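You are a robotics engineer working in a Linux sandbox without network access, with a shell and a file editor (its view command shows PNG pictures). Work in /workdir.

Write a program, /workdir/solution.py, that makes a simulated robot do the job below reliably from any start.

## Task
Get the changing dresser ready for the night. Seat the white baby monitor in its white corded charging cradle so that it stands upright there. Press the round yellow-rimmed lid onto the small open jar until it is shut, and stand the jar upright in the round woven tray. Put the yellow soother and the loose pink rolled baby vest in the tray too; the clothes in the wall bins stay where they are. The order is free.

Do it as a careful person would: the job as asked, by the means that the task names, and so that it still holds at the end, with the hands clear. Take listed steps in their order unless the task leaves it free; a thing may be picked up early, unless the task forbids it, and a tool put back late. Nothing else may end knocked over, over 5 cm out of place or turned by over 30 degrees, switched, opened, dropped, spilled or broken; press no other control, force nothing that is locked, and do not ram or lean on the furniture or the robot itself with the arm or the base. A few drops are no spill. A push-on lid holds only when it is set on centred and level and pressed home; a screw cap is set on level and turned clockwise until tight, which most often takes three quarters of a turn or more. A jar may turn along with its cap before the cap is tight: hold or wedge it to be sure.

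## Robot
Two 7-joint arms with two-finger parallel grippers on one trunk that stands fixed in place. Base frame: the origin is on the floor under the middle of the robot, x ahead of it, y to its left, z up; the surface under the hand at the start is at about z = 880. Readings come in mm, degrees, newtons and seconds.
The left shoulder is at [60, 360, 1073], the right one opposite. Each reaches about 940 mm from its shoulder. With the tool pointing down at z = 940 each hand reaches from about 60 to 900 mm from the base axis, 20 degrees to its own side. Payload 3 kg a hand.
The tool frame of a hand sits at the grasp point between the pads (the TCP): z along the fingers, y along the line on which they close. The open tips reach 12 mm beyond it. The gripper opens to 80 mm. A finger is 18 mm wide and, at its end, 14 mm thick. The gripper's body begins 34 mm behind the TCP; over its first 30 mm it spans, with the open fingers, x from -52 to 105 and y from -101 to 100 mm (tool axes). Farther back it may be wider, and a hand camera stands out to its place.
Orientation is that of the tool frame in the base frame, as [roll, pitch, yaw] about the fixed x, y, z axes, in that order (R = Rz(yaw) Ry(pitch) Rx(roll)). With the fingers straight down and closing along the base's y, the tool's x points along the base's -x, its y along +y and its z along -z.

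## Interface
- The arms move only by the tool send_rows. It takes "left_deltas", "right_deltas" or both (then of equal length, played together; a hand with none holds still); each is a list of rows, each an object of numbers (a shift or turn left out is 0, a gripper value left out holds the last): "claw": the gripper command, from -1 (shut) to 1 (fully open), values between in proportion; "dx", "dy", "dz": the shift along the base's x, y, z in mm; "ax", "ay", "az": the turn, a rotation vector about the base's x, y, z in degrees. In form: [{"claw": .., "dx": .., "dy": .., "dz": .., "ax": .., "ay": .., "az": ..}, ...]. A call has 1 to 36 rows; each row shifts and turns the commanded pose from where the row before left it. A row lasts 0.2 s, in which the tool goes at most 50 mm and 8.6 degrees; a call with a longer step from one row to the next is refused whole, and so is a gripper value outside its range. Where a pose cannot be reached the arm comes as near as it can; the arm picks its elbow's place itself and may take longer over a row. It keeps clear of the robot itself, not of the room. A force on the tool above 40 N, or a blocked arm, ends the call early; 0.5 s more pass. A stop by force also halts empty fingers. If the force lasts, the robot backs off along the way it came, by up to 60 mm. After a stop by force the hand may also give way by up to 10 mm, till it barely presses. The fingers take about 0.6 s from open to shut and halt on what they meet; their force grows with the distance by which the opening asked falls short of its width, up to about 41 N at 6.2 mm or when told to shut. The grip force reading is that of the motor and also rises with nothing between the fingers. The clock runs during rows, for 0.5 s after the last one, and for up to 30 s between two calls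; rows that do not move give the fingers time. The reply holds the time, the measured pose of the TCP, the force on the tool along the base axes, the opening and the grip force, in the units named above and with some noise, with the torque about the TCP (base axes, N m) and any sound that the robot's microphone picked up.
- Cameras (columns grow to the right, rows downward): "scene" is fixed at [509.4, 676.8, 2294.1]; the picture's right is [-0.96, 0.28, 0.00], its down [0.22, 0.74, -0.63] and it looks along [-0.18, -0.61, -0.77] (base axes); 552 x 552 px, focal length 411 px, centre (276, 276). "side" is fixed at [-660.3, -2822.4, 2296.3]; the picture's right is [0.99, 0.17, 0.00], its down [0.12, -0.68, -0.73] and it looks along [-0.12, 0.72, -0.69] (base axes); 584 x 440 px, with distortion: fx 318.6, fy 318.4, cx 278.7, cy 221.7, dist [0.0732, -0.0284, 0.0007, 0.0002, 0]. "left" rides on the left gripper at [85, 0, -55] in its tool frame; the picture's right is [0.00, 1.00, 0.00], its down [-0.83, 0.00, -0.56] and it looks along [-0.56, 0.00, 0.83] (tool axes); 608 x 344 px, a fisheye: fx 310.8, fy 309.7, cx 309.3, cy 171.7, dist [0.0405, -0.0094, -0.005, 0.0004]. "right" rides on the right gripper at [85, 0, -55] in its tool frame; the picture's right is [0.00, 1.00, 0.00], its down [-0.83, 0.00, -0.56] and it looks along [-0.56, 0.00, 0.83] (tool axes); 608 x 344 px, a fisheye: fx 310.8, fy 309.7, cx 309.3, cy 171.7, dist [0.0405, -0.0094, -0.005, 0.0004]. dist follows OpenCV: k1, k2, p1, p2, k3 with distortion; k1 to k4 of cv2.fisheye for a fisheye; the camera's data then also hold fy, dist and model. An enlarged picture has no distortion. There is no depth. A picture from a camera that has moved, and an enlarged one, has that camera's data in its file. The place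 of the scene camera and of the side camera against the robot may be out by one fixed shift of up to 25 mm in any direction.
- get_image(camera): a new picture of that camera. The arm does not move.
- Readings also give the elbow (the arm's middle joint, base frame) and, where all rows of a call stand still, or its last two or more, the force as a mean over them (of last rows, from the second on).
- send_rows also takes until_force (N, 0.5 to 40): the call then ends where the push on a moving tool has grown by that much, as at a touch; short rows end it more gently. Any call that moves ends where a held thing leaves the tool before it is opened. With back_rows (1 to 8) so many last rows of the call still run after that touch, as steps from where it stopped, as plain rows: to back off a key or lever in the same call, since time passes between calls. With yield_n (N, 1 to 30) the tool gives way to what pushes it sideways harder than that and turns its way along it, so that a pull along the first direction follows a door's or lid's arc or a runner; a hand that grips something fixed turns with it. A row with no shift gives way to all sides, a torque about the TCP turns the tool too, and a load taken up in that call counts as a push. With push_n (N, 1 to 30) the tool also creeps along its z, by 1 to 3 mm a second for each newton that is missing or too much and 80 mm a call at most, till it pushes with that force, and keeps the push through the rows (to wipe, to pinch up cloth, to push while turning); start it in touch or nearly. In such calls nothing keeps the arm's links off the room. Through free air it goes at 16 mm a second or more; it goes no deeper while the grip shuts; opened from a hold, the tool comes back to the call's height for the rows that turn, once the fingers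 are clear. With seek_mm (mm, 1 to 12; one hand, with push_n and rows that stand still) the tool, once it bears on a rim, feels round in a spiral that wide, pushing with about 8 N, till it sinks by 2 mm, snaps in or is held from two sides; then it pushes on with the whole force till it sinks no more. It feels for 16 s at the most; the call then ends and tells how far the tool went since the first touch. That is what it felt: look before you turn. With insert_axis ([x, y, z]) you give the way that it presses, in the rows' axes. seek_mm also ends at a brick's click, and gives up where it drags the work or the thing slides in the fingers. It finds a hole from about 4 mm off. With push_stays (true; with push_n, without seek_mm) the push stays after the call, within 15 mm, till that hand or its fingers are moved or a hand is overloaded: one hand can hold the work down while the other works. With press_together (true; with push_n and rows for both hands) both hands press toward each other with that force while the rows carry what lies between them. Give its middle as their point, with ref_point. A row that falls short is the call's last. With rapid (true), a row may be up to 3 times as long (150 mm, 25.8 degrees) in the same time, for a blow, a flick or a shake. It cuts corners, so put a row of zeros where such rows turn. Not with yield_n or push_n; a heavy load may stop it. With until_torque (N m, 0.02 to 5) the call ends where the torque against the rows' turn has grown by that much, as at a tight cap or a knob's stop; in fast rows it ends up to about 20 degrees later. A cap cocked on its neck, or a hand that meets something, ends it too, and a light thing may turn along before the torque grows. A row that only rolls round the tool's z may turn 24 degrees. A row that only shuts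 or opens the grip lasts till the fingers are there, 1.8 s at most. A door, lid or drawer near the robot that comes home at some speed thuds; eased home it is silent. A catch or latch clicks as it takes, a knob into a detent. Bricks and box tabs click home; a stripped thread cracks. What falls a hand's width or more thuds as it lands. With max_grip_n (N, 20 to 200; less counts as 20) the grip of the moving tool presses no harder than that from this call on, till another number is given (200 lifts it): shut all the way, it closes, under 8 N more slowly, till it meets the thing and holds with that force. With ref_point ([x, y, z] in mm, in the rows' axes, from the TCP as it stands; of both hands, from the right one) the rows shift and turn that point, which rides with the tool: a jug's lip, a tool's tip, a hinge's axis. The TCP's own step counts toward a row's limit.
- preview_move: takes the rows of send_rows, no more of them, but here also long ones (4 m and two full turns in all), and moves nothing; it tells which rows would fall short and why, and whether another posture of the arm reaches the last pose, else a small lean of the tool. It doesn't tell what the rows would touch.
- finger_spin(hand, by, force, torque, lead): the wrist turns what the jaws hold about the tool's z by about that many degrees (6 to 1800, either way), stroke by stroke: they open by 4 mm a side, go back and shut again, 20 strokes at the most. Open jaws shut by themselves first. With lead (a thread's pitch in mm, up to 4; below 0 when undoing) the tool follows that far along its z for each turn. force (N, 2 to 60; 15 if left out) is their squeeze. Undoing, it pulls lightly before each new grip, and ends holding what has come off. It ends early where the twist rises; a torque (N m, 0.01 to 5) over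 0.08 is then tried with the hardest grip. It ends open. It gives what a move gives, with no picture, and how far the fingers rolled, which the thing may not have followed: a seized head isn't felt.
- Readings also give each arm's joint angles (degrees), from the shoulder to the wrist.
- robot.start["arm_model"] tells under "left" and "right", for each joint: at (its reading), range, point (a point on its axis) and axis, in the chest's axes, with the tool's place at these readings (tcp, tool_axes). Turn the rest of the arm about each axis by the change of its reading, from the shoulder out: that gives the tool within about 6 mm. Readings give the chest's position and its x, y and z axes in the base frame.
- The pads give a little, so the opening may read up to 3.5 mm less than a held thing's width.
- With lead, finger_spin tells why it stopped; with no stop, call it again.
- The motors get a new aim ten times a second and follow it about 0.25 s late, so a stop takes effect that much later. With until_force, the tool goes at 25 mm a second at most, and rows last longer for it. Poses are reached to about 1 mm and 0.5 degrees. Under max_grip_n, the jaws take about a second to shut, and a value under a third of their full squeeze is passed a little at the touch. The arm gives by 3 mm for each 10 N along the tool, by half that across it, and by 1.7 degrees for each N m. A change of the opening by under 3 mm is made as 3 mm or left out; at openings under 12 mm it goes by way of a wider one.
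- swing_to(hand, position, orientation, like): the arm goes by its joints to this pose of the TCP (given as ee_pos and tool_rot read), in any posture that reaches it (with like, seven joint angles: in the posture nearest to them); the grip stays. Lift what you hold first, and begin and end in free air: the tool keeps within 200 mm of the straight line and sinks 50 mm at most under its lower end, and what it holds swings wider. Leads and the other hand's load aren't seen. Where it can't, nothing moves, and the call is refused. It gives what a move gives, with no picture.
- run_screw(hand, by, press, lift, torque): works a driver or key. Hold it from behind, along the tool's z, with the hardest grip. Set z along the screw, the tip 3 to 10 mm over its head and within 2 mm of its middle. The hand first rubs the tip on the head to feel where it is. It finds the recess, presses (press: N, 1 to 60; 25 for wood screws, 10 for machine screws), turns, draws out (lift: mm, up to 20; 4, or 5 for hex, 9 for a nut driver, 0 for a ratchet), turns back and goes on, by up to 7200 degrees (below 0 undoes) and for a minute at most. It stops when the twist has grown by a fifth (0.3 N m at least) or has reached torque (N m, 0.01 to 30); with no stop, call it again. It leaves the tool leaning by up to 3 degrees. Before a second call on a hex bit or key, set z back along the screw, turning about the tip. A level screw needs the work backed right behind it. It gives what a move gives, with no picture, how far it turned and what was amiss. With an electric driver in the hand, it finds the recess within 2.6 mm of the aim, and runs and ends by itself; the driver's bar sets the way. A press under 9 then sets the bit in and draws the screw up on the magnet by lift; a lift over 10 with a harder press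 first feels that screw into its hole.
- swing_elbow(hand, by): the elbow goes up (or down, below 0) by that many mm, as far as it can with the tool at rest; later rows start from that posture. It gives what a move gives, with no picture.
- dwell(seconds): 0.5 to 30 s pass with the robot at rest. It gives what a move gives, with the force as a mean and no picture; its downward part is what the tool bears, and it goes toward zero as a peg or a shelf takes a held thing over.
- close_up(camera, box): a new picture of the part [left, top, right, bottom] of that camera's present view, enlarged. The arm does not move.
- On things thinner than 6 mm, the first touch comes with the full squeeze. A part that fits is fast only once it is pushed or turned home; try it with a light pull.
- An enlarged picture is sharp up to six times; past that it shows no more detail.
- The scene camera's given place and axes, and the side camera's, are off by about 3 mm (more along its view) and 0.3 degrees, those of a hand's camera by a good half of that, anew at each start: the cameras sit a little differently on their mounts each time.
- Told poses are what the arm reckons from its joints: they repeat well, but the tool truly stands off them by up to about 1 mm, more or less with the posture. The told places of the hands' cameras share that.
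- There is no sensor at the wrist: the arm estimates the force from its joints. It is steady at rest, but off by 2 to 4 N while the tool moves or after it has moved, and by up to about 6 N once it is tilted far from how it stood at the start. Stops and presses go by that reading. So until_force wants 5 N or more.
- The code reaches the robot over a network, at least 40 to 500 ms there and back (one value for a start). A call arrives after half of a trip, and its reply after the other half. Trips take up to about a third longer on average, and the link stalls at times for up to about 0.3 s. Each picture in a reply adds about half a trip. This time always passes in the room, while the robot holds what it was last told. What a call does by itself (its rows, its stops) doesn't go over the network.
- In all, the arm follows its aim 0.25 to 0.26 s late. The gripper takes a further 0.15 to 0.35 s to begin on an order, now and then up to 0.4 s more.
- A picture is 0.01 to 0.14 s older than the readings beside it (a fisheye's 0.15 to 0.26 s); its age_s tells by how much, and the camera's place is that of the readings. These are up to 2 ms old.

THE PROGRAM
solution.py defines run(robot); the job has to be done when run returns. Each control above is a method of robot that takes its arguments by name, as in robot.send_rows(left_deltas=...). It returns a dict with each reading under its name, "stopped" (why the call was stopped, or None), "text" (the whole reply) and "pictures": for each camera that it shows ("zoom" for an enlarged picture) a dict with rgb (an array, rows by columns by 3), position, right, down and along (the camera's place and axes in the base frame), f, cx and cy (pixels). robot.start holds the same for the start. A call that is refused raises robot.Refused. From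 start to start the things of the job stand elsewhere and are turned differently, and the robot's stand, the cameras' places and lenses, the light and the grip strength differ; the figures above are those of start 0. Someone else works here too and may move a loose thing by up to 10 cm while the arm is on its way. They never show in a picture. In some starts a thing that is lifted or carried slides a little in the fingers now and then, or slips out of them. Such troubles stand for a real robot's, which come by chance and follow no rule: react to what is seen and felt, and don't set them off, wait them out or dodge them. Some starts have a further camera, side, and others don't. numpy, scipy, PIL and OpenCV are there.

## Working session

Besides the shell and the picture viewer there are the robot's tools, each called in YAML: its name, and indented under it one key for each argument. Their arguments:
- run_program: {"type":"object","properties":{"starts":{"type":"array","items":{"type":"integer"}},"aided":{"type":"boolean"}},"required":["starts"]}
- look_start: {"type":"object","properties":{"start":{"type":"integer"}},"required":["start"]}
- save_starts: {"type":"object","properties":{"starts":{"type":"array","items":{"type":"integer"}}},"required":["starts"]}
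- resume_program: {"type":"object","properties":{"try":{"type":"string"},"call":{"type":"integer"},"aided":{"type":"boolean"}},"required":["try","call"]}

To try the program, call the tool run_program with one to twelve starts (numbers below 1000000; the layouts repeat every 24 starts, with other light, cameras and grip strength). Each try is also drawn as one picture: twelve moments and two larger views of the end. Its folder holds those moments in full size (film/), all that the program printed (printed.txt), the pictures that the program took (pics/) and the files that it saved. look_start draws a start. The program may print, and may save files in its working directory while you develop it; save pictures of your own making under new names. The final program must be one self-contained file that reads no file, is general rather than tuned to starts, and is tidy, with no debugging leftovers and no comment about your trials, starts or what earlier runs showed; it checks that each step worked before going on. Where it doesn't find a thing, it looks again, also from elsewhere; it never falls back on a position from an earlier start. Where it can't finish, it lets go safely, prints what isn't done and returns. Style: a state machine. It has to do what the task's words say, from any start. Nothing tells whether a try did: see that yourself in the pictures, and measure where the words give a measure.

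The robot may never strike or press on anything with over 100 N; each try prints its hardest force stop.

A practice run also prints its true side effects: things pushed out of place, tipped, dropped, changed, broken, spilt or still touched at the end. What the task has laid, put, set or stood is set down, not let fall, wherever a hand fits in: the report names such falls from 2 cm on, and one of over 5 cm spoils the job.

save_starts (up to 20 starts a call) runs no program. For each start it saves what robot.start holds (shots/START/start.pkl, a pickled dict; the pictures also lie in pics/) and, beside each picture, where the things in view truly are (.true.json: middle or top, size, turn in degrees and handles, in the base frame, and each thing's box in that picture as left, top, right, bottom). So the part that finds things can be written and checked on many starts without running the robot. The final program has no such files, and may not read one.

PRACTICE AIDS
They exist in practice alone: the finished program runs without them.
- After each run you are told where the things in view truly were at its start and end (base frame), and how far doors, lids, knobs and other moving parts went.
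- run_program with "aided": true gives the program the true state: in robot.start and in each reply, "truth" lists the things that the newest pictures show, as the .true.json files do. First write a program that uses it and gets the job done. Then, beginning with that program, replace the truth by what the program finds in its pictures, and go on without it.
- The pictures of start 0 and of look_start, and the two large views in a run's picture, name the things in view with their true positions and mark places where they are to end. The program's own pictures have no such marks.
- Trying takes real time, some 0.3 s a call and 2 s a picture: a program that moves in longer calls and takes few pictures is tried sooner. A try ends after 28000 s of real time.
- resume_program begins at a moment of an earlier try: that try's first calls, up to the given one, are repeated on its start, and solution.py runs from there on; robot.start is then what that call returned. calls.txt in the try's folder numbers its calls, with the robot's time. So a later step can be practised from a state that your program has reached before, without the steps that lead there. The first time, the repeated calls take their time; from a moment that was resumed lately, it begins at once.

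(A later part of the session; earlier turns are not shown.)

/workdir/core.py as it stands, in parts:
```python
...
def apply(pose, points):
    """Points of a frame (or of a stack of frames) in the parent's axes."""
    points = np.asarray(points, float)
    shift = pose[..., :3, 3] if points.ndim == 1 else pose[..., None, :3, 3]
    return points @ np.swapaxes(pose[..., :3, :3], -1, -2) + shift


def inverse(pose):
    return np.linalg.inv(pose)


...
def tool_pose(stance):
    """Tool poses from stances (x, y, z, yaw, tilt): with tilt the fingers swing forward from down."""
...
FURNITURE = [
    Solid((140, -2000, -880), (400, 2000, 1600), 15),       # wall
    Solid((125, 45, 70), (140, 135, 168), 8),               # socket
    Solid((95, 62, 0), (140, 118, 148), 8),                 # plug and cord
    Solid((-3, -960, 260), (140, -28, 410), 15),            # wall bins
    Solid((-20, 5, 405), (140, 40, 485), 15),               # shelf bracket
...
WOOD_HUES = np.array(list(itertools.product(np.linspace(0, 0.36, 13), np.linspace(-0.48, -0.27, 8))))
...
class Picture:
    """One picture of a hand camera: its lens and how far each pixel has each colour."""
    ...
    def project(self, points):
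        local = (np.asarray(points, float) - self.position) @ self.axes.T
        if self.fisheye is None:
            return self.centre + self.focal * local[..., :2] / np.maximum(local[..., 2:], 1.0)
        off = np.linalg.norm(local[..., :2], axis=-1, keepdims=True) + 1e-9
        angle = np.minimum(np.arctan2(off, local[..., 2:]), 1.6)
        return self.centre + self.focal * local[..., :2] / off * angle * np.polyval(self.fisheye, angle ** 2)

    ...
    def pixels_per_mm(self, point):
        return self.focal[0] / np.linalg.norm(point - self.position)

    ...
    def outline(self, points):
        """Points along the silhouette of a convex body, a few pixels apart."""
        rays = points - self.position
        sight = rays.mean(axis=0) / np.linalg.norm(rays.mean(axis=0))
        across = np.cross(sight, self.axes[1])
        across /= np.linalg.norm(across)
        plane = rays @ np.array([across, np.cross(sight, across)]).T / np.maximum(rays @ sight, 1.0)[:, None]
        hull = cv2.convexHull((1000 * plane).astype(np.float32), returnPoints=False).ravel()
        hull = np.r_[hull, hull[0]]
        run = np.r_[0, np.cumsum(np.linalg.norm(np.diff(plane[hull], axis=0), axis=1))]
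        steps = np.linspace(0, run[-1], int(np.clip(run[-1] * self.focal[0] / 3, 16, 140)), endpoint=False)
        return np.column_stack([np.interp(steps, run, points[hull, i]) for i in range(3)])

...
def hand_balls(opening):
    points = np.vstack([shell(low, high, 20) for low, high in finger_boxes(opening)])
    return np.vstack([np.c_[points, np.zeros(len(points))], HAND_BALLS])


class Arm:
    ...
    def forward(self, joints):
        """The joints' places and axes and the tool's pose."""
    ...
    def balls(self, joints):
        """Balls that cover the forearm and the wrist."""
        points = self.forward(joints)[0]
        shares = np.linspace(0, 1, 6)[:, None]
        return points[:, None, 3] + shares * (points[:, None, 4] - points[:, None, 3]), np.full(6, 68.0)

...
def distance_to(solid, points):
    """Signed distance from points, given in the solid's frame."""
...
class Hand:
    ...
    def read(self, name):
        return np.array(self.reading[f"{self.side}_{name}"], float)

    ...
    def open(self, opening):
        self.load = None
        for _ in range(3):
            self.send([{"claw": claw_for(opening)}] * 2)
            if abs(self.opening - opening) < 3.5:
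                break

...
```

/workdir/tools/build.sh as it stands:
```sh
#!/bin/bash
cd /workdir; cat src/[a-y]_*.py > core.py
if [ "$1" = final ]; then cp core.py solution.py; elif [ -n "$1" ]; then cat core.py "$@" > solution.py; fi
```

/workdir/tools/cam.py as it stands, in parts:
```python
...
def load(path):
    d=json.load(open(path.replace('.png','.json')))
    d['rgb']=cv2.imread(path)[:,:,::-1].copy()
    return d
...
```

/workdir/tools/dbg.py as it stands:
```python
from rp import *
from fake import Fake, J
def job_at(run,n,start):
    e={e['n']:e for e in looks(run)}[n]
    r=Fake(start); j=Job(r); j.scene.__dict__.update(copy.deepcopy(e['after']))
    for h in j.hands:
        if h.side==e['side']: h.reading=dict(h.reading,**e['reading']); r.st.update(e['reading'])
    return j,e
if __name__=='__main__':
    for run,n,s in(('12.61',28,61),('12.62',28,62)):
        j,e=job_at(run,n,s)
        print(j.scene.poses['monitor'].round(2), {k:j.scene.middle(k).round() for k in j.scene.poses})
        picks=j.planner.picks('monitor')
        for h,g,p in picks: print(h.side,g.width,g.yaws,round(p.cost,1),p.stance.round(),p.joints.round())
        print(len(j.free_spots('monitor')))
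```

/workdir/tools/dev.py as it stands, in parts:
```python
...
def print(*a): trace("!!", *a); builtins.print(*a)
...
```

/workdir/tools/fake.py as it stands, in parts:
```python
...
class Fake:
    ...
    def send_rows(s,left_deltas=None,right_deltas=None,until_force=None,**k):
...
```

```bash
cd /workdir; grep -l "blocked" runs/*/trace.txt runs/*/printed.txt; grep -h "#.*blocked" runs/*/trace.txt runs/*/printed.txt | cut -c1-220; grep -B3 -A3 '#58 ' runs/023_start319/trace.txt | cut -c1-200; sed -n 55,62p runs/023_start319/calls.txt; ls runs/023_start319/film; grep -h -A2 "^RELEASE" runs/02[01]*/trace.txt | grep ' l n7' | awk '{print $6,$7,$8,$9,$10,$13,$14,$15}' | awk '$3>1050' | sort -k3 -n | tail -8
```

```text
runs/010_start34/trace.txt
runs/011_start36/trace.txt
runs/012_start62/trace.txt
runs/012_start63/trace.txt
runs/012_start65/trace.txt
runs/012_start68/trace.txt
runs/012_start70/trace.txt
runs/023_start319/trace.txt
runs/011_start36/printed.txt
runs/012_start63/printed.txt
runs/012_start65/printed.txt
runs/012_start68/printed.txt
runs/012_start70/printed.txt
runs/023_start319/printed.txt
  #126 t215 send_rows r n17 uf7 [546.8 -95.6 922.0 -3.1 23.2] w14.0 g25.3 F[0 2 0] J[12 10 15 136 -46 19 71] stopped in row 4 (right hand): the arm was blocked (forearm on something outside)
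  #14 t220 send_rows r n6 uf- [574.8 -263.8 1187.0 8.8 -10.7] w79.9 g0.1 F[-2 -1 2] J[12 0 -1 99 -0 91 2] stopped in row 5 (right hand): the arm was blocked
  #16 t221 send_rows r n8 uf- [574.3 -266.3 1186.6 6.9 -10.8] w79.9 g0.0 F[-2 -1 2] J[12 0 -1 99 0 91 3] stopped in row 2 (right hand): the arm was blocked
  #18 t223 send_rows r n11 uf- [562.6 -264.8 1188.1 8.3 -10.8] w79.9 g0.0 F[-1 -1 2] J[12 -2 -1 102 0 91 2] stopped in row 2 (right hand): the arm was blocked
  #25 t234 send_rows l n6 uf- [550.4 44.7 1172.0 9.4 -11.9] w79.8 g0.0 F[1 1 -1] J[16 11 16 89 5 90 41] stopped in row 6 (left hand): the arm was blocked
  #42 t259 send_rows r n6 uf- [564.3 -267.9 1191.2 10.1 -11.0] w79.9 g0.0 F[-2 0 1] J[11 -2 -0 101 -0 92 0] stopped in row 5 (right hand): the arm was blocked
  #44 t261 send_rows r n8 uf- [576.5 -328.3 1182.0 -6.4 -10.1] w79.9 g0.1 F[-2 -2 2] J[7 -1 -4 102 2 89 9] stopped in row 4 (right hand): the arm was blocked
  #46 t262 send_rows r n13 uf- [576.4 -327.6 1182.1 -5.1 -10.1] w79.9 g0.0 F[-1 -1 1] J[7 -1 -4 102 1 89 8] stopped in row 2 (right hand): the arm was blocked (hand on something outside)
  #53 t273 send_rows l n6 uf- [553.3 45.8 1173.1 10.2 -11.4] w79.8 g0.0 F[1 1 1] J[9 11 24 89 3 89 42] stopped in row 6 (left hand): the arm was blocked
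  #29 t60 swing_to l n0 uf- [385.5 140.0 1171.3 10.5 -56.2] w80.0 g0.0 F[0 -0 -2] J[-70 4 91 108 25 120 38] stopped (left hand): the arm was blocked (hand on something outside)
  #23 t33 send_rows r n11 uf- [458.0 35.0 1126.1 155.7 44.7] w66.0 g32.7 F[0 0 0] J[21 14 12 95 34 96 -127] stopped in row 9 (right hand): the arm was blocked
  #25 t34 send_rows r n6 uf- [459.0 31.8 1120.2 152.1 45.0] w66.0 g32.8 F[1 0 0] J[21 13 11 98 36 94 -125] stopped in row 3 (right hand): the arm was blocked
  #42 t60 send_rows l n23 uf- [522.7 140.6 1040.9 90.1 -118.6] w70.0 g34.3 F[2 -0 -4] J[-2 23 2 134 102 116 25] stopped in row 22 (left hand): the arm was blocked
  #23 t49 send_rows r n22 uf- [469.4 64.4 989.4 -90.3 -94.9] w15.4 g18.7 F[2 5 -4] J[88 32 -60 137 135 100 37] stopped in row 16 (right hand): the arm was blocked (hand on something outside)
  #21 t40 send_rows l n22 uf- [510.0 -25.7 954.2 90.2 -64.7] w62.8 g28.2 F[2 -1 1] J[-86 -34 110 131 113 78 47] stopped in row 19 (left hand): the arm was blocked (hand on something outside)
  #58 t72 send_rows l n7 uf- [667.5 167.7 1079.4 -92.2 31.2] w68.0 g0.1 F[-1 -0 -2] J[18 13 -9 103 37 64 -99] stopped in row 7 (left hand): the arm was blocked
  #56 t68 send_rows l n21 uf6 [665.9 132.2 1019.3 -92.2 31.2] w34.0 g32.3 F[-2 1 -2] J[21 18 -8 106 40 57 -101] stopped in row 8 (left hand): TOUCH
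RELEASE
  #57 t70 send_rows l n2 uf- [665.9 132.2 1019.3 -92.2 31.2] w68.0 g0.1 F[-2 1 -2] J[21 18 -8 106 40 57 -101] 
  #58 t72 send_rows l n7 uf- [667.5 167.7 1079.4 -92.2 31.2] w68.0 g0.1 F[-1 -0 -2] J[18 13 -9 103 37 64 -99] stopped in row 7 (left hand): the arm was blocked
!! RELEASE: stopped in row 7 (left hand): the arm was blocked; the commanded pose is now the measured one
RECOVER
  #59 t73 send_rows l n2 uf- [667.5 167.7 1079.4 -92.2 31.2] w68.0 g0.0 F[-1 -0 -2] J[18 13 -9 103 37 64 -99] 
55 66.0 s get_image
56 68.5 s send_rows
57 70.1 s send_rows
58 72.0 s send_rows
59 73.0 s send_rows
60 73.4 s preview_move
61 78.8 s send_rows
62 78.9 s get_image
00_0s.png
01_19s.png
02_38s.png
03_61s.png
04_84s.png
05_102s.png
06_123s.png
07_150s.png
08_178s.png
09_222s.png
10_262s.png
11_299s.png
```

```bash
cd /workdir/tools; cat > /tmp/a.py <<'E'
import sys; sys.path.insert(0,'/workdir/tools')
from dbg import *
np.set_printoptions(precision=0,suppress=True,linewidth=200)
j,e=job_at('23.319',55,319); h=j.hands[0]; R=inverse(j.scene.room)
J=np.array([[18,13,-9,103,37,64,-99.]]); st=np.array([667.5,167.7,1079.4,-92.2,31.2])
P,A,T=h.arm.forward(J); print(T[0,:3,3]); print(apply(R,P[0])); print(100*A[0]@R[:3,:3].T)
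b=hand_balls(68); pts=apply(R@tool_pose(st),b[:,:3]); ab,ar=h.arm.balls(J)
for s in FURNITURE:
    d=distance_to(s,pts)-b[:,3]; print(s[:2],'hand',d.min().round(),b[d.argmin()],'arm',(distance_to(s,apply(R,ab[0]))-ar).min().round())
E
OMP_NUM_THREADS=1 python3 /tmp/a.py; cd ..; grep -h -A2 "^RELEASE" runs/0{08,09,10,14,20,21}*/trace.txt | grep ' l n' | sed 's/.*uf- .//; s/\] w.*J/ /' | awk '$3>1055' | sort -k3 -n | tail -8
```

```text
[ 671.  170. 1086.]
[[-614.  215.  193.]
 [-614.  215.  193.]
 [-545.  195.  501.]
 [-466.  186.  483.]
 [ -87.  141.  390.]
 [ -87.  141.  390.]
 [   2.   98.  292.]]
[[   0.    0. -100.]
 [  28.   96.    0.]
 [ -22.    6.  -97.]
 [  13.   99.    4.]
 [ -89.   10.   44.]
 [ -16.   84.  -51.]
 [  -2.   52.   86.]]
((140, -2000, -880), (400, 2000, 1600)) hand 38.0 [  32.  102. -100.    0.] arm 159.0
((125, 45, 70), (140, 135, 168)) hand 55.0 [ 20. 102. -34.   0.] arm 239.0
((95, 62, 0), (140, 118, 148)) hand 60.0 [ 9. 50. 12.  0.] arm 235.0
((-3, -960, 260), (140, -28, 410)) hand 49.0 [-52.  20. -43.   0.] arm 120.0
((-20, 5, 405), (140, 40, 485)) hand 63.0 [   0.    0. -170.   47.] arm 54.0
((-65, -1180, 480), (140, 115, 800)) hand 43.0 [   0.    0. -245.   47.] arm 28.0
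((-220, -1300, 800), (140, 300, 1600)) hand 344.0 [   0.    0. -245.   47.] arm 299.0
((-380, -1200, 0), (-130, -795, 60)) hand 839.0 [ -9. -50.  12.   0.] arm 925.0
((-130, -1200, 0), (140, -880, 160)) hand 907.0 [-52.  20. -43.   0.] arm 978.0
((-360, 520, 50), (140, 1500, 1100)) hand 303.0 [   0.    0. -245.   47.] arm 277.0
660.9 257.4 1065.6 -87.3 29.2 [43 14 -44 108 43 68 -106] 
720.2 207.0 1065.8 -90.1 28.6 [43 28 -46 91 51 75 -106] 
760.2 206.2 1065.8 -95.0 29.6 [25 34 -28 77 46 79 -106] 
652.3 326.1 1065.9 -83.2 29.7 [14 8 -20 112 36 65 -106] 
684.4 217.8 1066.0 -93.3 29.4 [41 20 -41 100 45 72 -109] 
657.4 320.7 1066.1 -83.5 28.6 [104 -56 -89 111 -32 63 -60] 
702.2 333.1 1066.5 -84.1 29.1 [8 17 -15 99 36 69 -105] 
720.9 208.5 1068.6 -89.2 29.6 [42 28 -45 92 51 75 -106] 
```

View /workdir/runs/023_start319/film/03_61s.png

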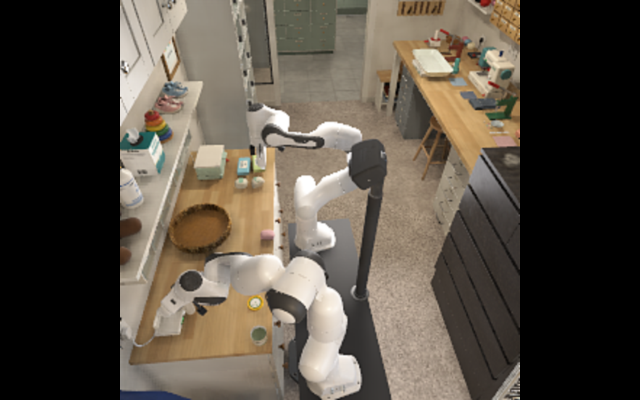

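```bash
cd /workdir; cat > solution.py <<'E'
import numpy as np, cv2
def run(robot):
    def show(r): print(r["left_ee_pos"], r["left_force"], r["left_joint angles"], r["stopped"])
    d=np.array([0.02,0.518,0.855])
    row=lambda s: dict(zip(("dx","dy","dz"),(d*s).tolist()))
    show(robot.send_rows(left_deltas=[row(8)]*5+[row(0)]*2))
    for i in range(5):
        r=robot.send_rows(left_deltas=[row(3)]*3+[row(0)]*2); show(r)
        if r["stopped"]: print(r["text"]); break
    ims=[]
    for cam in ("scene","side"):
        try: p=robot.get_image(camera=cam)["pictures"][cam]
        except robot.Refused: continue
        l=np.array([p["right"],p["down"],p["along"]])@(np.array([620,240,1260])-p["position"]); u=l[:2]/l[2]*p["f"]+(p["cx"],p["cy"]); h=330/l[2]*p["f"]
        z=robot.close_up(camera=cam,box=[int(u[0]-h),int(u[1]-h),int(u[0]+h),int(u[1]+h)])["pictures"]["zoom"]["rgb"]; ims.append(cv2.resize(np.array(z),(640,640)))
    cv2.imwrite("both.png",np.hstack(ims)[:,:,::-1])
E
```

```text
(no output)
```

resume_program:
  try: "023_start319"
  call: 57
  aided: true

```text
start 319: the program crashed; ended at 80 s after 8 calls; force stops 0; side effects: none; picture: runs/024_start319/film.png
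truly, at the start (base frame, mm): baby monitor middle [511.0, -67.0, 951.0], turned 49.0 degrees; monitor cradle seat top [667.0, 124.0, 908.0], turned -92.0 degrees; shaver charger middle [-1760.0, -2336.0, 875.0], turned 88.0 degrees; clay mask jar middle [302.0, 233.0, 905.0], turned -83.0 degrees; seagrass tray middle [601.0, -373.0, 904.0], turned 114.0 degrees; soother middle [311.0, -107.0, 895.0], turned -73.0 degrees; rolled baby vest middle [264.0, -284.0, 902.0], turned -95.0 degrees; week rack monday bin middle [708.0, 29.0, 1194.0], turned to -0.0 degrees (shut 0.0, open 48.0); week rack wednesday bin middle [699.0, -235.0, 1194.0], turned to -0.0 degrees (shut 0.0, open 48.0); rolled baby leggings middle [725.0, 1.0, 1178.0], turned -92.0 degrees; week rack thursday bin middle [695.0, -367.0, 1194.0], turned to -0.0 degrees (shut 0.0, open 48.0); rolled baby leggings middle [717.0, -263.0, 1178.0], turned -92.0 degrees; rolled baby vest middle [714.0, -340.0, 1178.0], turned -92.0 degrees; rolled baby vest middle [718.0, -208.0, 1178.0], turned -92.0 degrees; rolled baby leggings middle [712.0, -395.0, 1178.0], turned -92.0 degrees; week rack tuesday bin middle [704.0, -103.0, 1194.0], turned to -0.0 degrees (shut 0.0, open 48.0)
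truly, at the end (base frame, mm): baby monitor middle [666.0, 123.0, 979.0], turned -92.0 degrees; monitor cradle seat top [667.0, 124.0, 908.0], turned -92.0 degrees; shaver charger middle [-1760.0, -2336.0, 875.0], turned 88.0 degrees; clay mask jar middle [302.0, 233.0, 905.0], turned -83.0 degrees; seagrass tray middle [601.0, -373.0, 904.0], turned 114.0 degrees; soother middle [311.0, -107.0, 895.0], turned -73.0 degrees; rolled baby vest middle [264.0, -284.0, 902.0], turned -95.0 degrees; monitor cradle plug middle [788.0, 210.0, 1000.0], turned -92.0 degrees; monitor cradle middle [667.0, 124.0, 910.0], turned -92.0 degrees; week rack monday bin middle [708.0, 29.0, 1194.0], turned to -0.0 degrees (shut 0.0, open 48.0); monitor cradle cord middle [751.0, 187.0, 904.0]; week rack tuesday bin middle [704.0, -103.0, 1194.0], turned to -0.0 degrees (shut 0.0, open 48.0); teddy bear middle [698.0, 113.0, 1503.0], turned -92.0 degrees; rolled used nappy middle [319.0, -684.0, 905.0], turned 28.0 degrees; rolled baby vest middle [718.0, -208.0, 1178.0], turned -92.0 degrees; lid middle [322.0, 76.0, 885.0], turned -2.0 degrees
truly, parts that move: week rack monday bin turns from 0 (shut) to 48 (open) degrees: -0 at the start, -0 to -0 on the way, -0 at the end; week rack wednesday bin turns from 0 (shut) to 48 (open) degrees: -0 at the start, -0 to -0 on the way, -0 at the end; week rack thursday bin turns from 0 (shut) to 48 (open) degrees: -0 at the start, -0 to -0 on the way, -0 at the end; week rack tuesday bin turns from 0 (shut) to 48 (open) degrees: -0 at the start, -0 to -0 on the way, -0 at the end; week rack friday bin turns from 0 (shut) to 48 (open) degrees: -0 at the start, -0 to -0 on the way, -0 at the end; changing dresser nappy drawer slides from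 0 (shut) to 340 (open) mm: 0 at the start, 0 to 0 on the way, 0 at the end
[666.7, 152.7, 1053.1] [-0.8, -0.7, -1.7] [19.3, 15.1, -8.4, 104.8, 38.4, 61.1, -100.2] None
[666.7, 157.5, 1061.1] [-0.7, -0.8, -3.3] [19.0, 14.5, -8.6, 104.4, 38.0, 62.2, -100.0] None
[667.4, 162.3, 1068.9] [-1.5, 0.1, -1.8] [18.6, 14.0, -8.8, 103.9, 37.6, 63.2, -99.8] None
[667.6, 166.9, 1076.8] [-1.9, 0.1, -2.4] [18.3, 13.6, -9.0, 103.4, 37.2, 64.3, -99.5] None
[667.5, 171.3, 1079.2] [-1.9, 0.6, -2.0] [18.1, 13.3, -9.2, 103.3, 36.6, 64.8, -99.3] None
[665.1, 172.3, 1078.4] [-1.9, 0.6, -1.7] [17.9, 13.4, -9.1, 103.2, 36.1, 65.5, -99.1] stopped in row 4 (left hand): the arm was blocked (forearm on something outside); the commanded pose is now the measured one
t: 79.7
left_ee_pos: [665.1, 172.3, 1078.4]
left_tool_rot: [-179.0, 30.5, 88.0]
left_force: [-1.9, 0.6, -1.7]
left_wrist_torque: [0.04, -0.2, 0.23]
left_gripper_width: 68.0
left_finger_force: 0.1
left_joint angles: [17.9, 13.4, -9.1, 103.2, 36.1, 65.5, -99.1]
left_elbow: [209.0, 325.9, 1362.0]
right_ee_pos: [249.8, -469.6, 1229.7]
right_tool_rot: [180.0, 0.0, 180.0]
right_force: [-0.7, 0.4, 0.3]
right_wrist_torque: [-0.14, -0.14, 0.09]
right_gripper_width: 80.0
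right_finger_force: 0.0
right_joint angles: [-3.9, -63.5, -12.7, 142.0, -11.6, 100.7, -11.8]
right_elbow: [-188.1, -361.0, 1286.0]
left joints allow a turn about the tool's z of: [110.0, -220.0]
the left forearm leant on something, up to 45 N
chest position: [-0.0, 0.1, 1073.2]
chest axes: [[1.0, 0.0, 0.0], [0.0, 1.0, 0.0], [0.0, 0.0, 1.0]]
hardest press of base, trunk or arm so far: 44 N
stops so far: 1
stopped in row 4 (left hand): the arm was blocked (forearm on something outside); the commanded pose is now the measured one
Traceback (most recent call last):
  File "solution.py", line 15, in run
    z=robot.close_up(camera=cam,box=[int(u[0]-h),int(u[1]-h),int(u[0]+h),int(u[1]+h)])["pictures"]["zoom"]["rgb"]; ims.append(cv2.resize(np.array(z),(640,640)))
      ~~~~~~~~~~~~~~^^^^^^^^^^^^^^^^^^^^^^^^^^^^^^^^^^^^^^^^^^^^^^^^^^^^^^^^^^^^^^^^^^
Refused: -103 is not a number from 0 to 552
```

```bash
cd /workdir; ls runs/024_start319/pics runs/024_start319/film | head -40; python3 - <<'E'
import cv2,glob
f=sorted(glob.glob('runs/024_start319/pics/*zoom*.png'))[0]; a=cv2.imread(f); b=cv2.imread(sorted(glob.glob('runs/024_start319/film/*.png'))[-1]); print(a.shape,b.shape)
import numpy as np
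cv2.imwrite('view/a.jpg',np.hstack([cv2.resize(a,(700,700)),cv2.resize(b[150:400,120:370],(700,700))]))
E
```

```text
runs/024_start319/film:
00_0s.png
01_6s.png
02_19s.png
03_26s.png
04_32s.png
05_44s.png
06_50s.png
07_61s.png
08_68s.png
09_74s.png
10_80s.png
11_80s.png

runs/024_start319/pics:
078_scene.json
078_scene.pngTraceback (most recent call last):
  File "<stdin>", line 2, in <module>
IndexError: list index out of range
```

View /workdir/view/a.jpg

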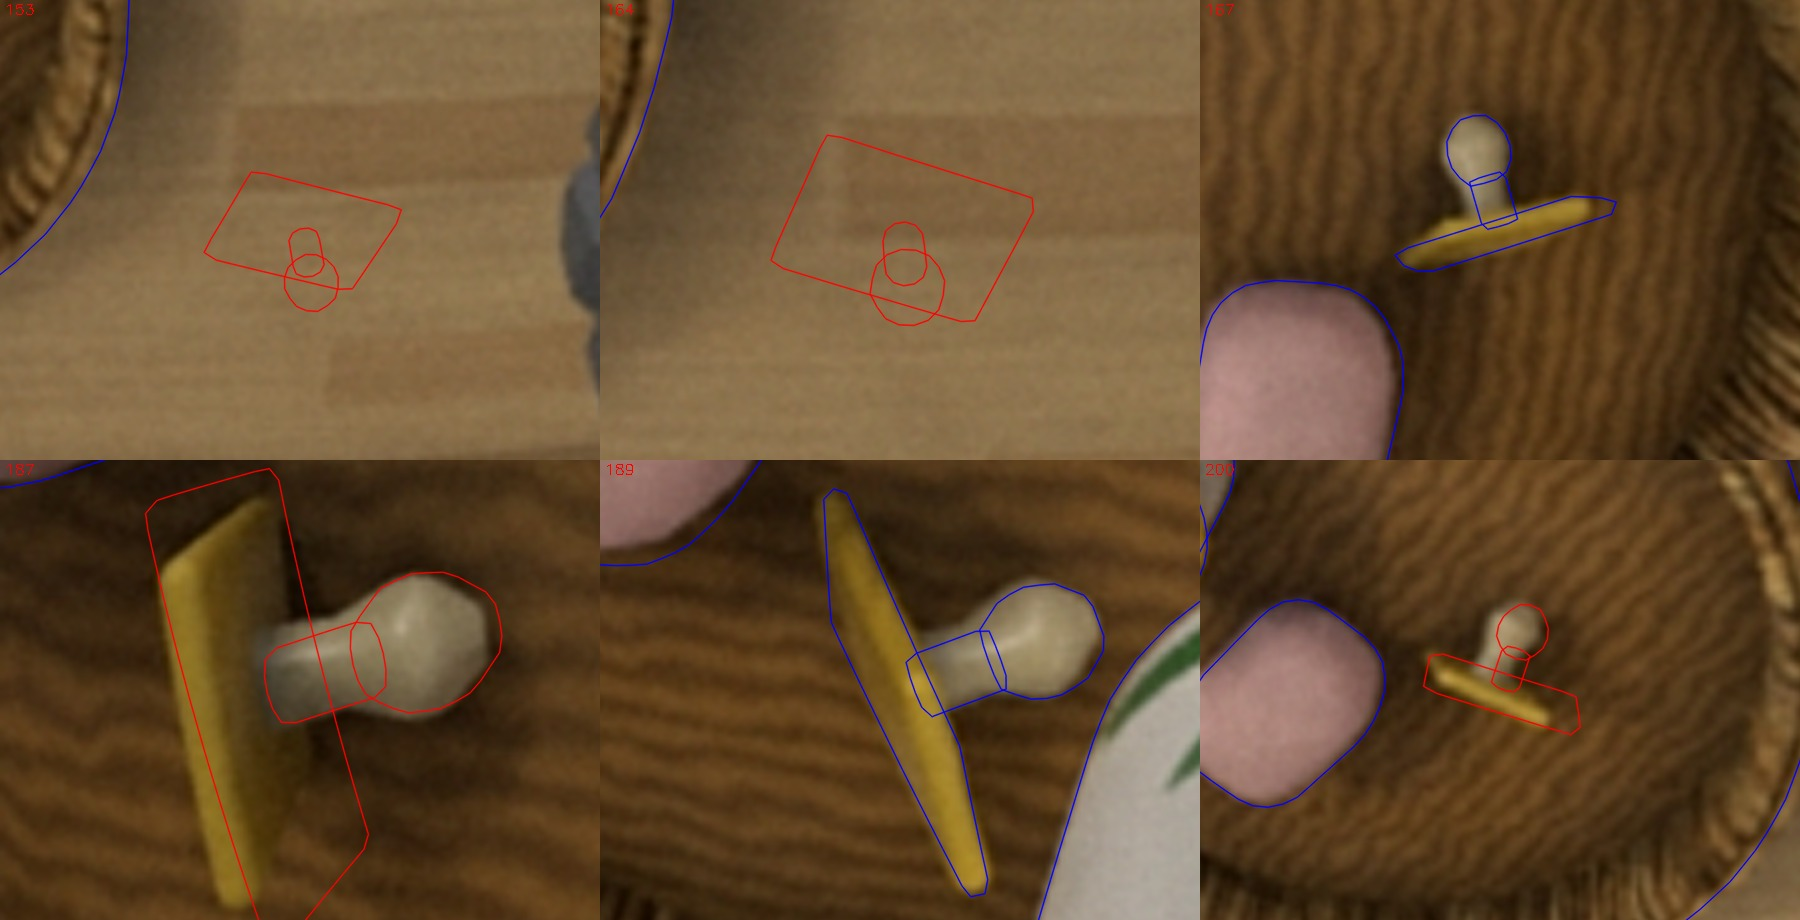

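```bash
cd /workdir; python3 - <<'E'
s=open('solution.py').read()
s=s.replace("box=[int(u[0]-h),int(u[1]-h),int(u[0]+h),int(u[1]+h)]","box=[int(v) for v in np.clip([u[0]-h,u[1]-h,u[0]+h,u[1]+h],0,list(np.shape(p['rgb'])[1::-1])*2)]").replace("range(5)","range(3)").replace("330","260")
s+='''    robot.send_rows(right_deltas=[{"az":8.0,"dy":25,"dx":10}]*8+[{"ax":7.2,"ay":-3.5}]*8+[row(0)]*3); robot.get_image(camera="right"); robot.close_up(camera="right",box=[150,40,460,300])
'''
open('solution.py','w').write(s)
E
```

```text
(no output)
```

resume_program:
  try: "023_start319"
  call: 57
  aided: true

```text
start 319: the program ran to its end; ended at 82 s after 11 calls; force stops 0; side effects: none; picture: runs/025_start319/film.png
truly, at the start (base frame, mm): baby monitor middle [511.0, -67.0, 951.0], turned 49.0 degrees; monitor cradle seat top [667.0, 124.0, 908.0], turned -92.0 degrees; shaver charger middle [-1760.0, -2336.0, 875.0], turned 88.0 degrees; clay mask jar middle [302.0, 233.0, 905.0], turned -83.0 degrees; seagrass tray middle [601.0, -373.0, 904.0], turned 114.0 degrees; soother middle [311.0, -107.0, 895.0], turned -73.0 degrees; rolled baby vest middle [264.0, -284.0, 902.0], turned -95.0 degrees; week rack monday bin middle [708.0, 29.0, 1194.0], turned to -0.0 degrees (shut 0.0, open 48.0); week rack wednesday bin middle [699.0, -235.0, 1194.0], turned to -0.0 degrees (shut 0.0, open 48.0); rolled baby leggings middle [725.0, 1.0, 1178.0], turned -92.0 degrees; week rack thursday bin middle [695.0, -367.0, 1194.0], turned to -0.0 degrees (shut 0.0, open 48.0); rolled baby leggings middle [717.0, -263.0, 1178.0], turned -92.0 degrees; rolled baby vest middle [714.0, -340.0, 1178.0], turned -92.0 degrees; rolled baby vest middle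 [718.0, -208.0, 1178.0], turned -92.0 degrees; rolled baby leggings middle [712.0, -395.0, 1178.0], turned -92.0 degrees; week rack tuesday bin middle [704.0, -103.0, 1194.0], turned to -0.0 degrees (shut 0.0, open 48.0)
truly, at the end (base frame, mm): baby monitor middle [666.0, 123.0, 979.0], turned -92.0 degrees; monitor cradle seat top [667.0, 124.0, 908.0], turned -92.0 degrees; shaver charger middle [-1760.0, -2336.0, 875.0], turned 88.0 degrees; clay mask jar middle [302.0, 233.0, 905.0], turned -83.0 degrees; seagrass tray middle [601.0, -373.0, 904.0], turned 114.0 degrees; soother middle [311.0, -107.0, 895.0], turned -73.0 degrees; rolled baby vest middle [264.0, -284.0, 902.0], turned -95.0 degrees; monitor cradle plug middle [788.0, 210.0, 1000.0], turned -92.0 degrees; monitor cradle middle [667.0, 124.0, 910.0], turned -92.0 degrees; week rack monday bin middle [708.0, 29.0, 1194.0], turned to -0.0 degrees (shut 0.0, open 48.0); monitor cradle cord middle [751.0, 187.0, 904.0]; rolled baby leggings middle [725.0, 1.0, 1178.0], turned -92.0 degrees; rolled baby vest middle [723.0, -76.0, 1178.0], turned -92.0 degrees; week rack tuesday bin middle [704.0, -103.0, 1194.0], turned to -0.0 degrees (shut 0.0, open 48.0); rolled baby leggings middle [721.0, -131.0, 1178.0], turned -92.0 degrees; week rack wednesday bin middle [699.0, -235.0, 1194.0], turned to -0.0 degrees (shut 0.0, open 48.0)
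truly, parts that move: week rack monday bin turns from 0 (shut) to 48 (open) degrees: -0 at the start, -0 to -0 on the way, -0 at the end; week rack wednesday bin turns from 0 (shut) to 48 (open) degrees: -0 at the start, -0 to -0 on the way, -0 at the end; week rack thursday bin turns from 0 (shut) to 48 (open) degrees: -0 at the start, -0 to -0 on the way, -0 at the end; week rack tuesday bin turns from 0 (shut) to 48 (open) degrees: -0 at the start, -0 to -0 on the way, -0 at the end
[666.7, 152.7, 1053.1] [-0.8, -0.7, -1.7] [19.3, 15.1, -8.4, 104.8, 38.4, 61.1, -100.2] None
[666.7, 157.5, 1061.1] [-0.7, -0.8, -3.3] [19.0, 14.5, -8.6, 104.4, 38.0, 62.2, -100.0] None
[667.4, 162.3, 1068.9] [-1.5, 0.1, -1.8] [18.6, 14.0, -8.8, 103.9, 37.6, 63.2, -99.8] None
[667.6, 166.9, 1076.8] [-1.9, 0.1, -2.4] [18.3, 13.6, -9.0, 103.4, 37.2, 64.3, -99.5] None
```

```bash
cd /workdir; tools/build.sh tools/dev.py; ls runs/025_start319/pics; cat > /tmp/a.py <<'E'
import sys,json; sys.path.insert(0,'/workdir/tools')
from dbg import *
j,e=job_at('23.319',55,319); h=j.hands[0]; R=j.scene.room; ims=[]
P,A,T=h.arm.forward(np.array([[18.3, 13.6, -9.0, 103.4, 37.2, 64.3, -99.5]]))
for f in sorted(glob.glob('/workdir/runs/025_start319/pics/*zoom*.png')):
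    d=json.load(open(f[:-3]+'json')); d['rgb']=cv2.imread(f)[:,:,::-1]; p=Picture(d,WOOD_HUES); im=cv2.imread(f)
    for s in FURNITURE[3:6]:
        C=np.array(list(itertools.product(*zip(s.low,s.high))),float); C[:,1]=np.maximum(C[:,1],-100); C[:,2]=np.minimum(C[:,2],530)
        for a,b in itertools.combinations(C,2):
            if (a!=b).sum()==1: cv2.line(im,*[tuple(x) for x in p.project(apply(R,[a,b])).round().astype(int).tolist()],(0,0,255),1)
    for a,b in((P[0,3],P[0,4]),(P[0,4],P[0,4]+130*A[0,5])): cv2.line(im,*[tuple(x) for x in p.project(np.array([a,b])).round().astype(int).tolist()],(255,0,0),1)
    ims.append(cv2.resize(im,None,fx=600/im.shape[0],fy=600/im.shape[0])[:600])
cv2.imwrite('/workdir/view/a.jpg',np.hstack(ims))
E
OMP_NUM_THREADS=1 python3 /tmp/a.py
```

```text
076_scene.json
076_scene.png
077_zoom.json
077_zoom.png
078_side.json
078_side.png
079_zoom.json
079_zoom.png
082_right.json
082_right.png
083_zoom.json
083_zoom.png
```

View /workdir/view/a.jpg

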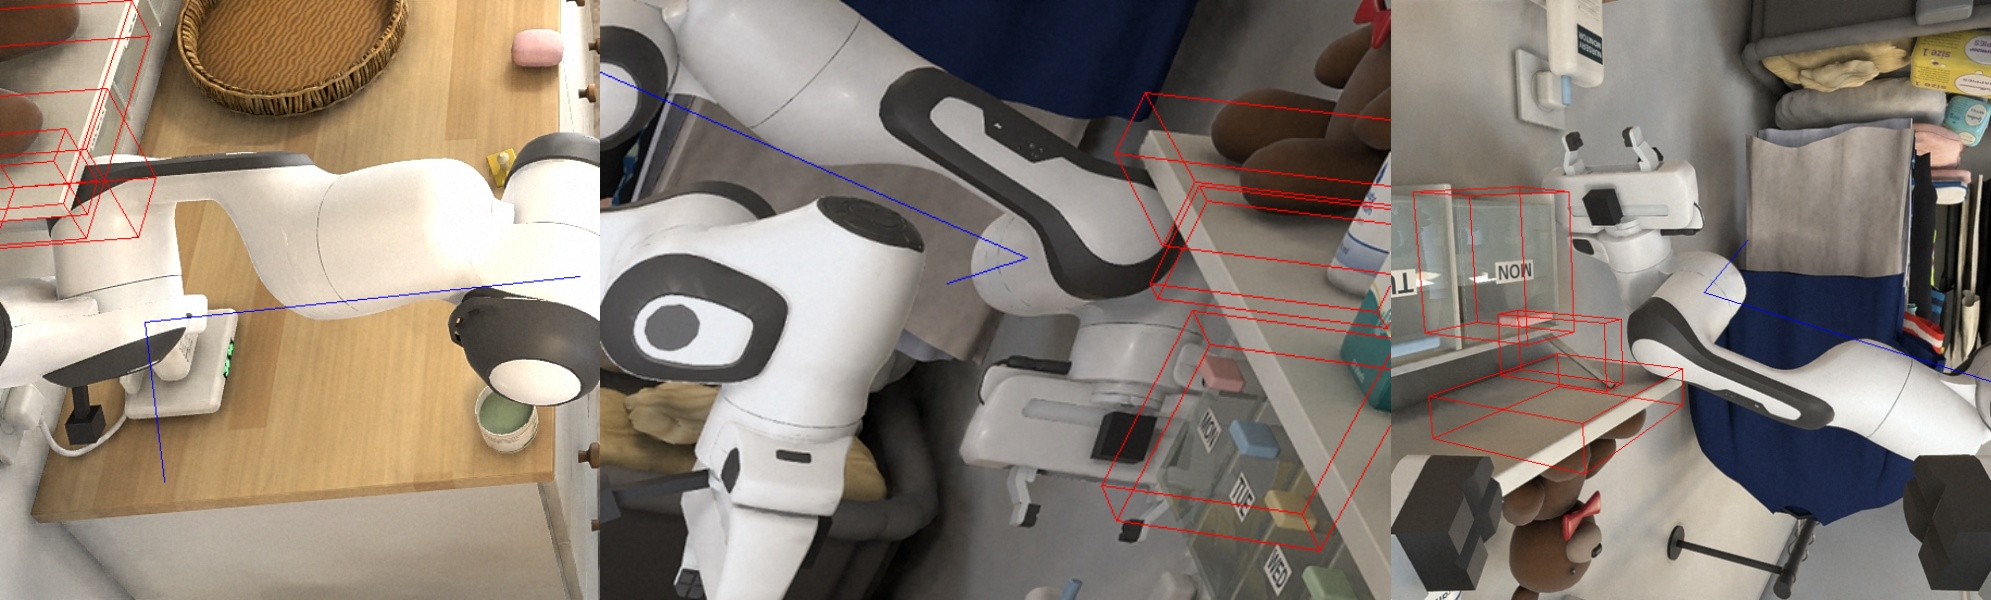

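```bash
cd /workdir; cat > /tmp/a.py <<'E'
import sys,json; sys.path.insert(0,'/workdir/tools')
from dbg import *
np.set_printoptions(precision=2,suppress=True,linewidth=200)
j,e=job_at('23.319',55,319); R=j.scene.room; ims=[]
for h in j.hands: print(h.side,h.arm.axes[5],h.arm.rest)
B=np.array([(0,0,58),(80,0,68),(160,0,68),(240,0,68),(320,0,68),(390,0,68),(0,85,52),(75,90,40),(150,65,42)],float)
def draw(im,p,h,J,sign):
    P,A,T=h.arm.forward(np.array([J],float)); back=-A[0,4]*np.sign(A[0,4]@(P[0,4]-P[0,3]))
    for b,s,r in B:
        c=P[0,4]+b*back+sign*s*A[0,5]; cv2.circle(im,tuple(p.project(c).round().astype(int).tolist()),int(r*p.pixels_per_mm(c)),(255,0,0),1,cv2.LINE_AA)
for f in sorted(glob.glob('/workdir/runs/025_start319/pics/*zoom*.png')):
    d=json.load(open(f[:-3]+'json')); d['rgb']=cv2.imread(f)[:,:,::-1]; p=Picture(d,WOOD_HUES); im=cv2.imread(f)
    draw(im,p,j.hands[0],[18.3, 13.6, -9.0, 103.4, 37.2, 64.3, -99.5],-1)
    ims.append(cv2.resize(im,None,fx=480/im.shape[0],fy=480/im.shape[0])[:480])
f='/workdir/runs/025_start319/pics/076_scene.png'; d=json.load(open(f[:-3]+'json')); d['rgb']=cv2.imread(f)[:,:,::-1]; p=Picture(d,WOOD_HUES); im=cv2.imread(f)
draw(im,p,j.hands[1],[-3.9, -63.5, -12.7, 142.0, -11.6, 100.7, -11.8],-1); ims.append(cv2.resize(im[60:300,160:400],(480,480)))
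cv2.imwrite('/workdir/view/a.jpg',np.hstack(ims))
E
OMP_NUM_THREADS=1 python3 /tmp/a.py
```

```text
left [ 0.47  0.88 -0.  ] [ 19.62 -15.8    9.43 117.03   2.65  78.64  28.17]
right [-0.26  0.97  0.  ] [ 11.6  -32.62   5.35 142.85   3.07  69.63  15.  ]
```

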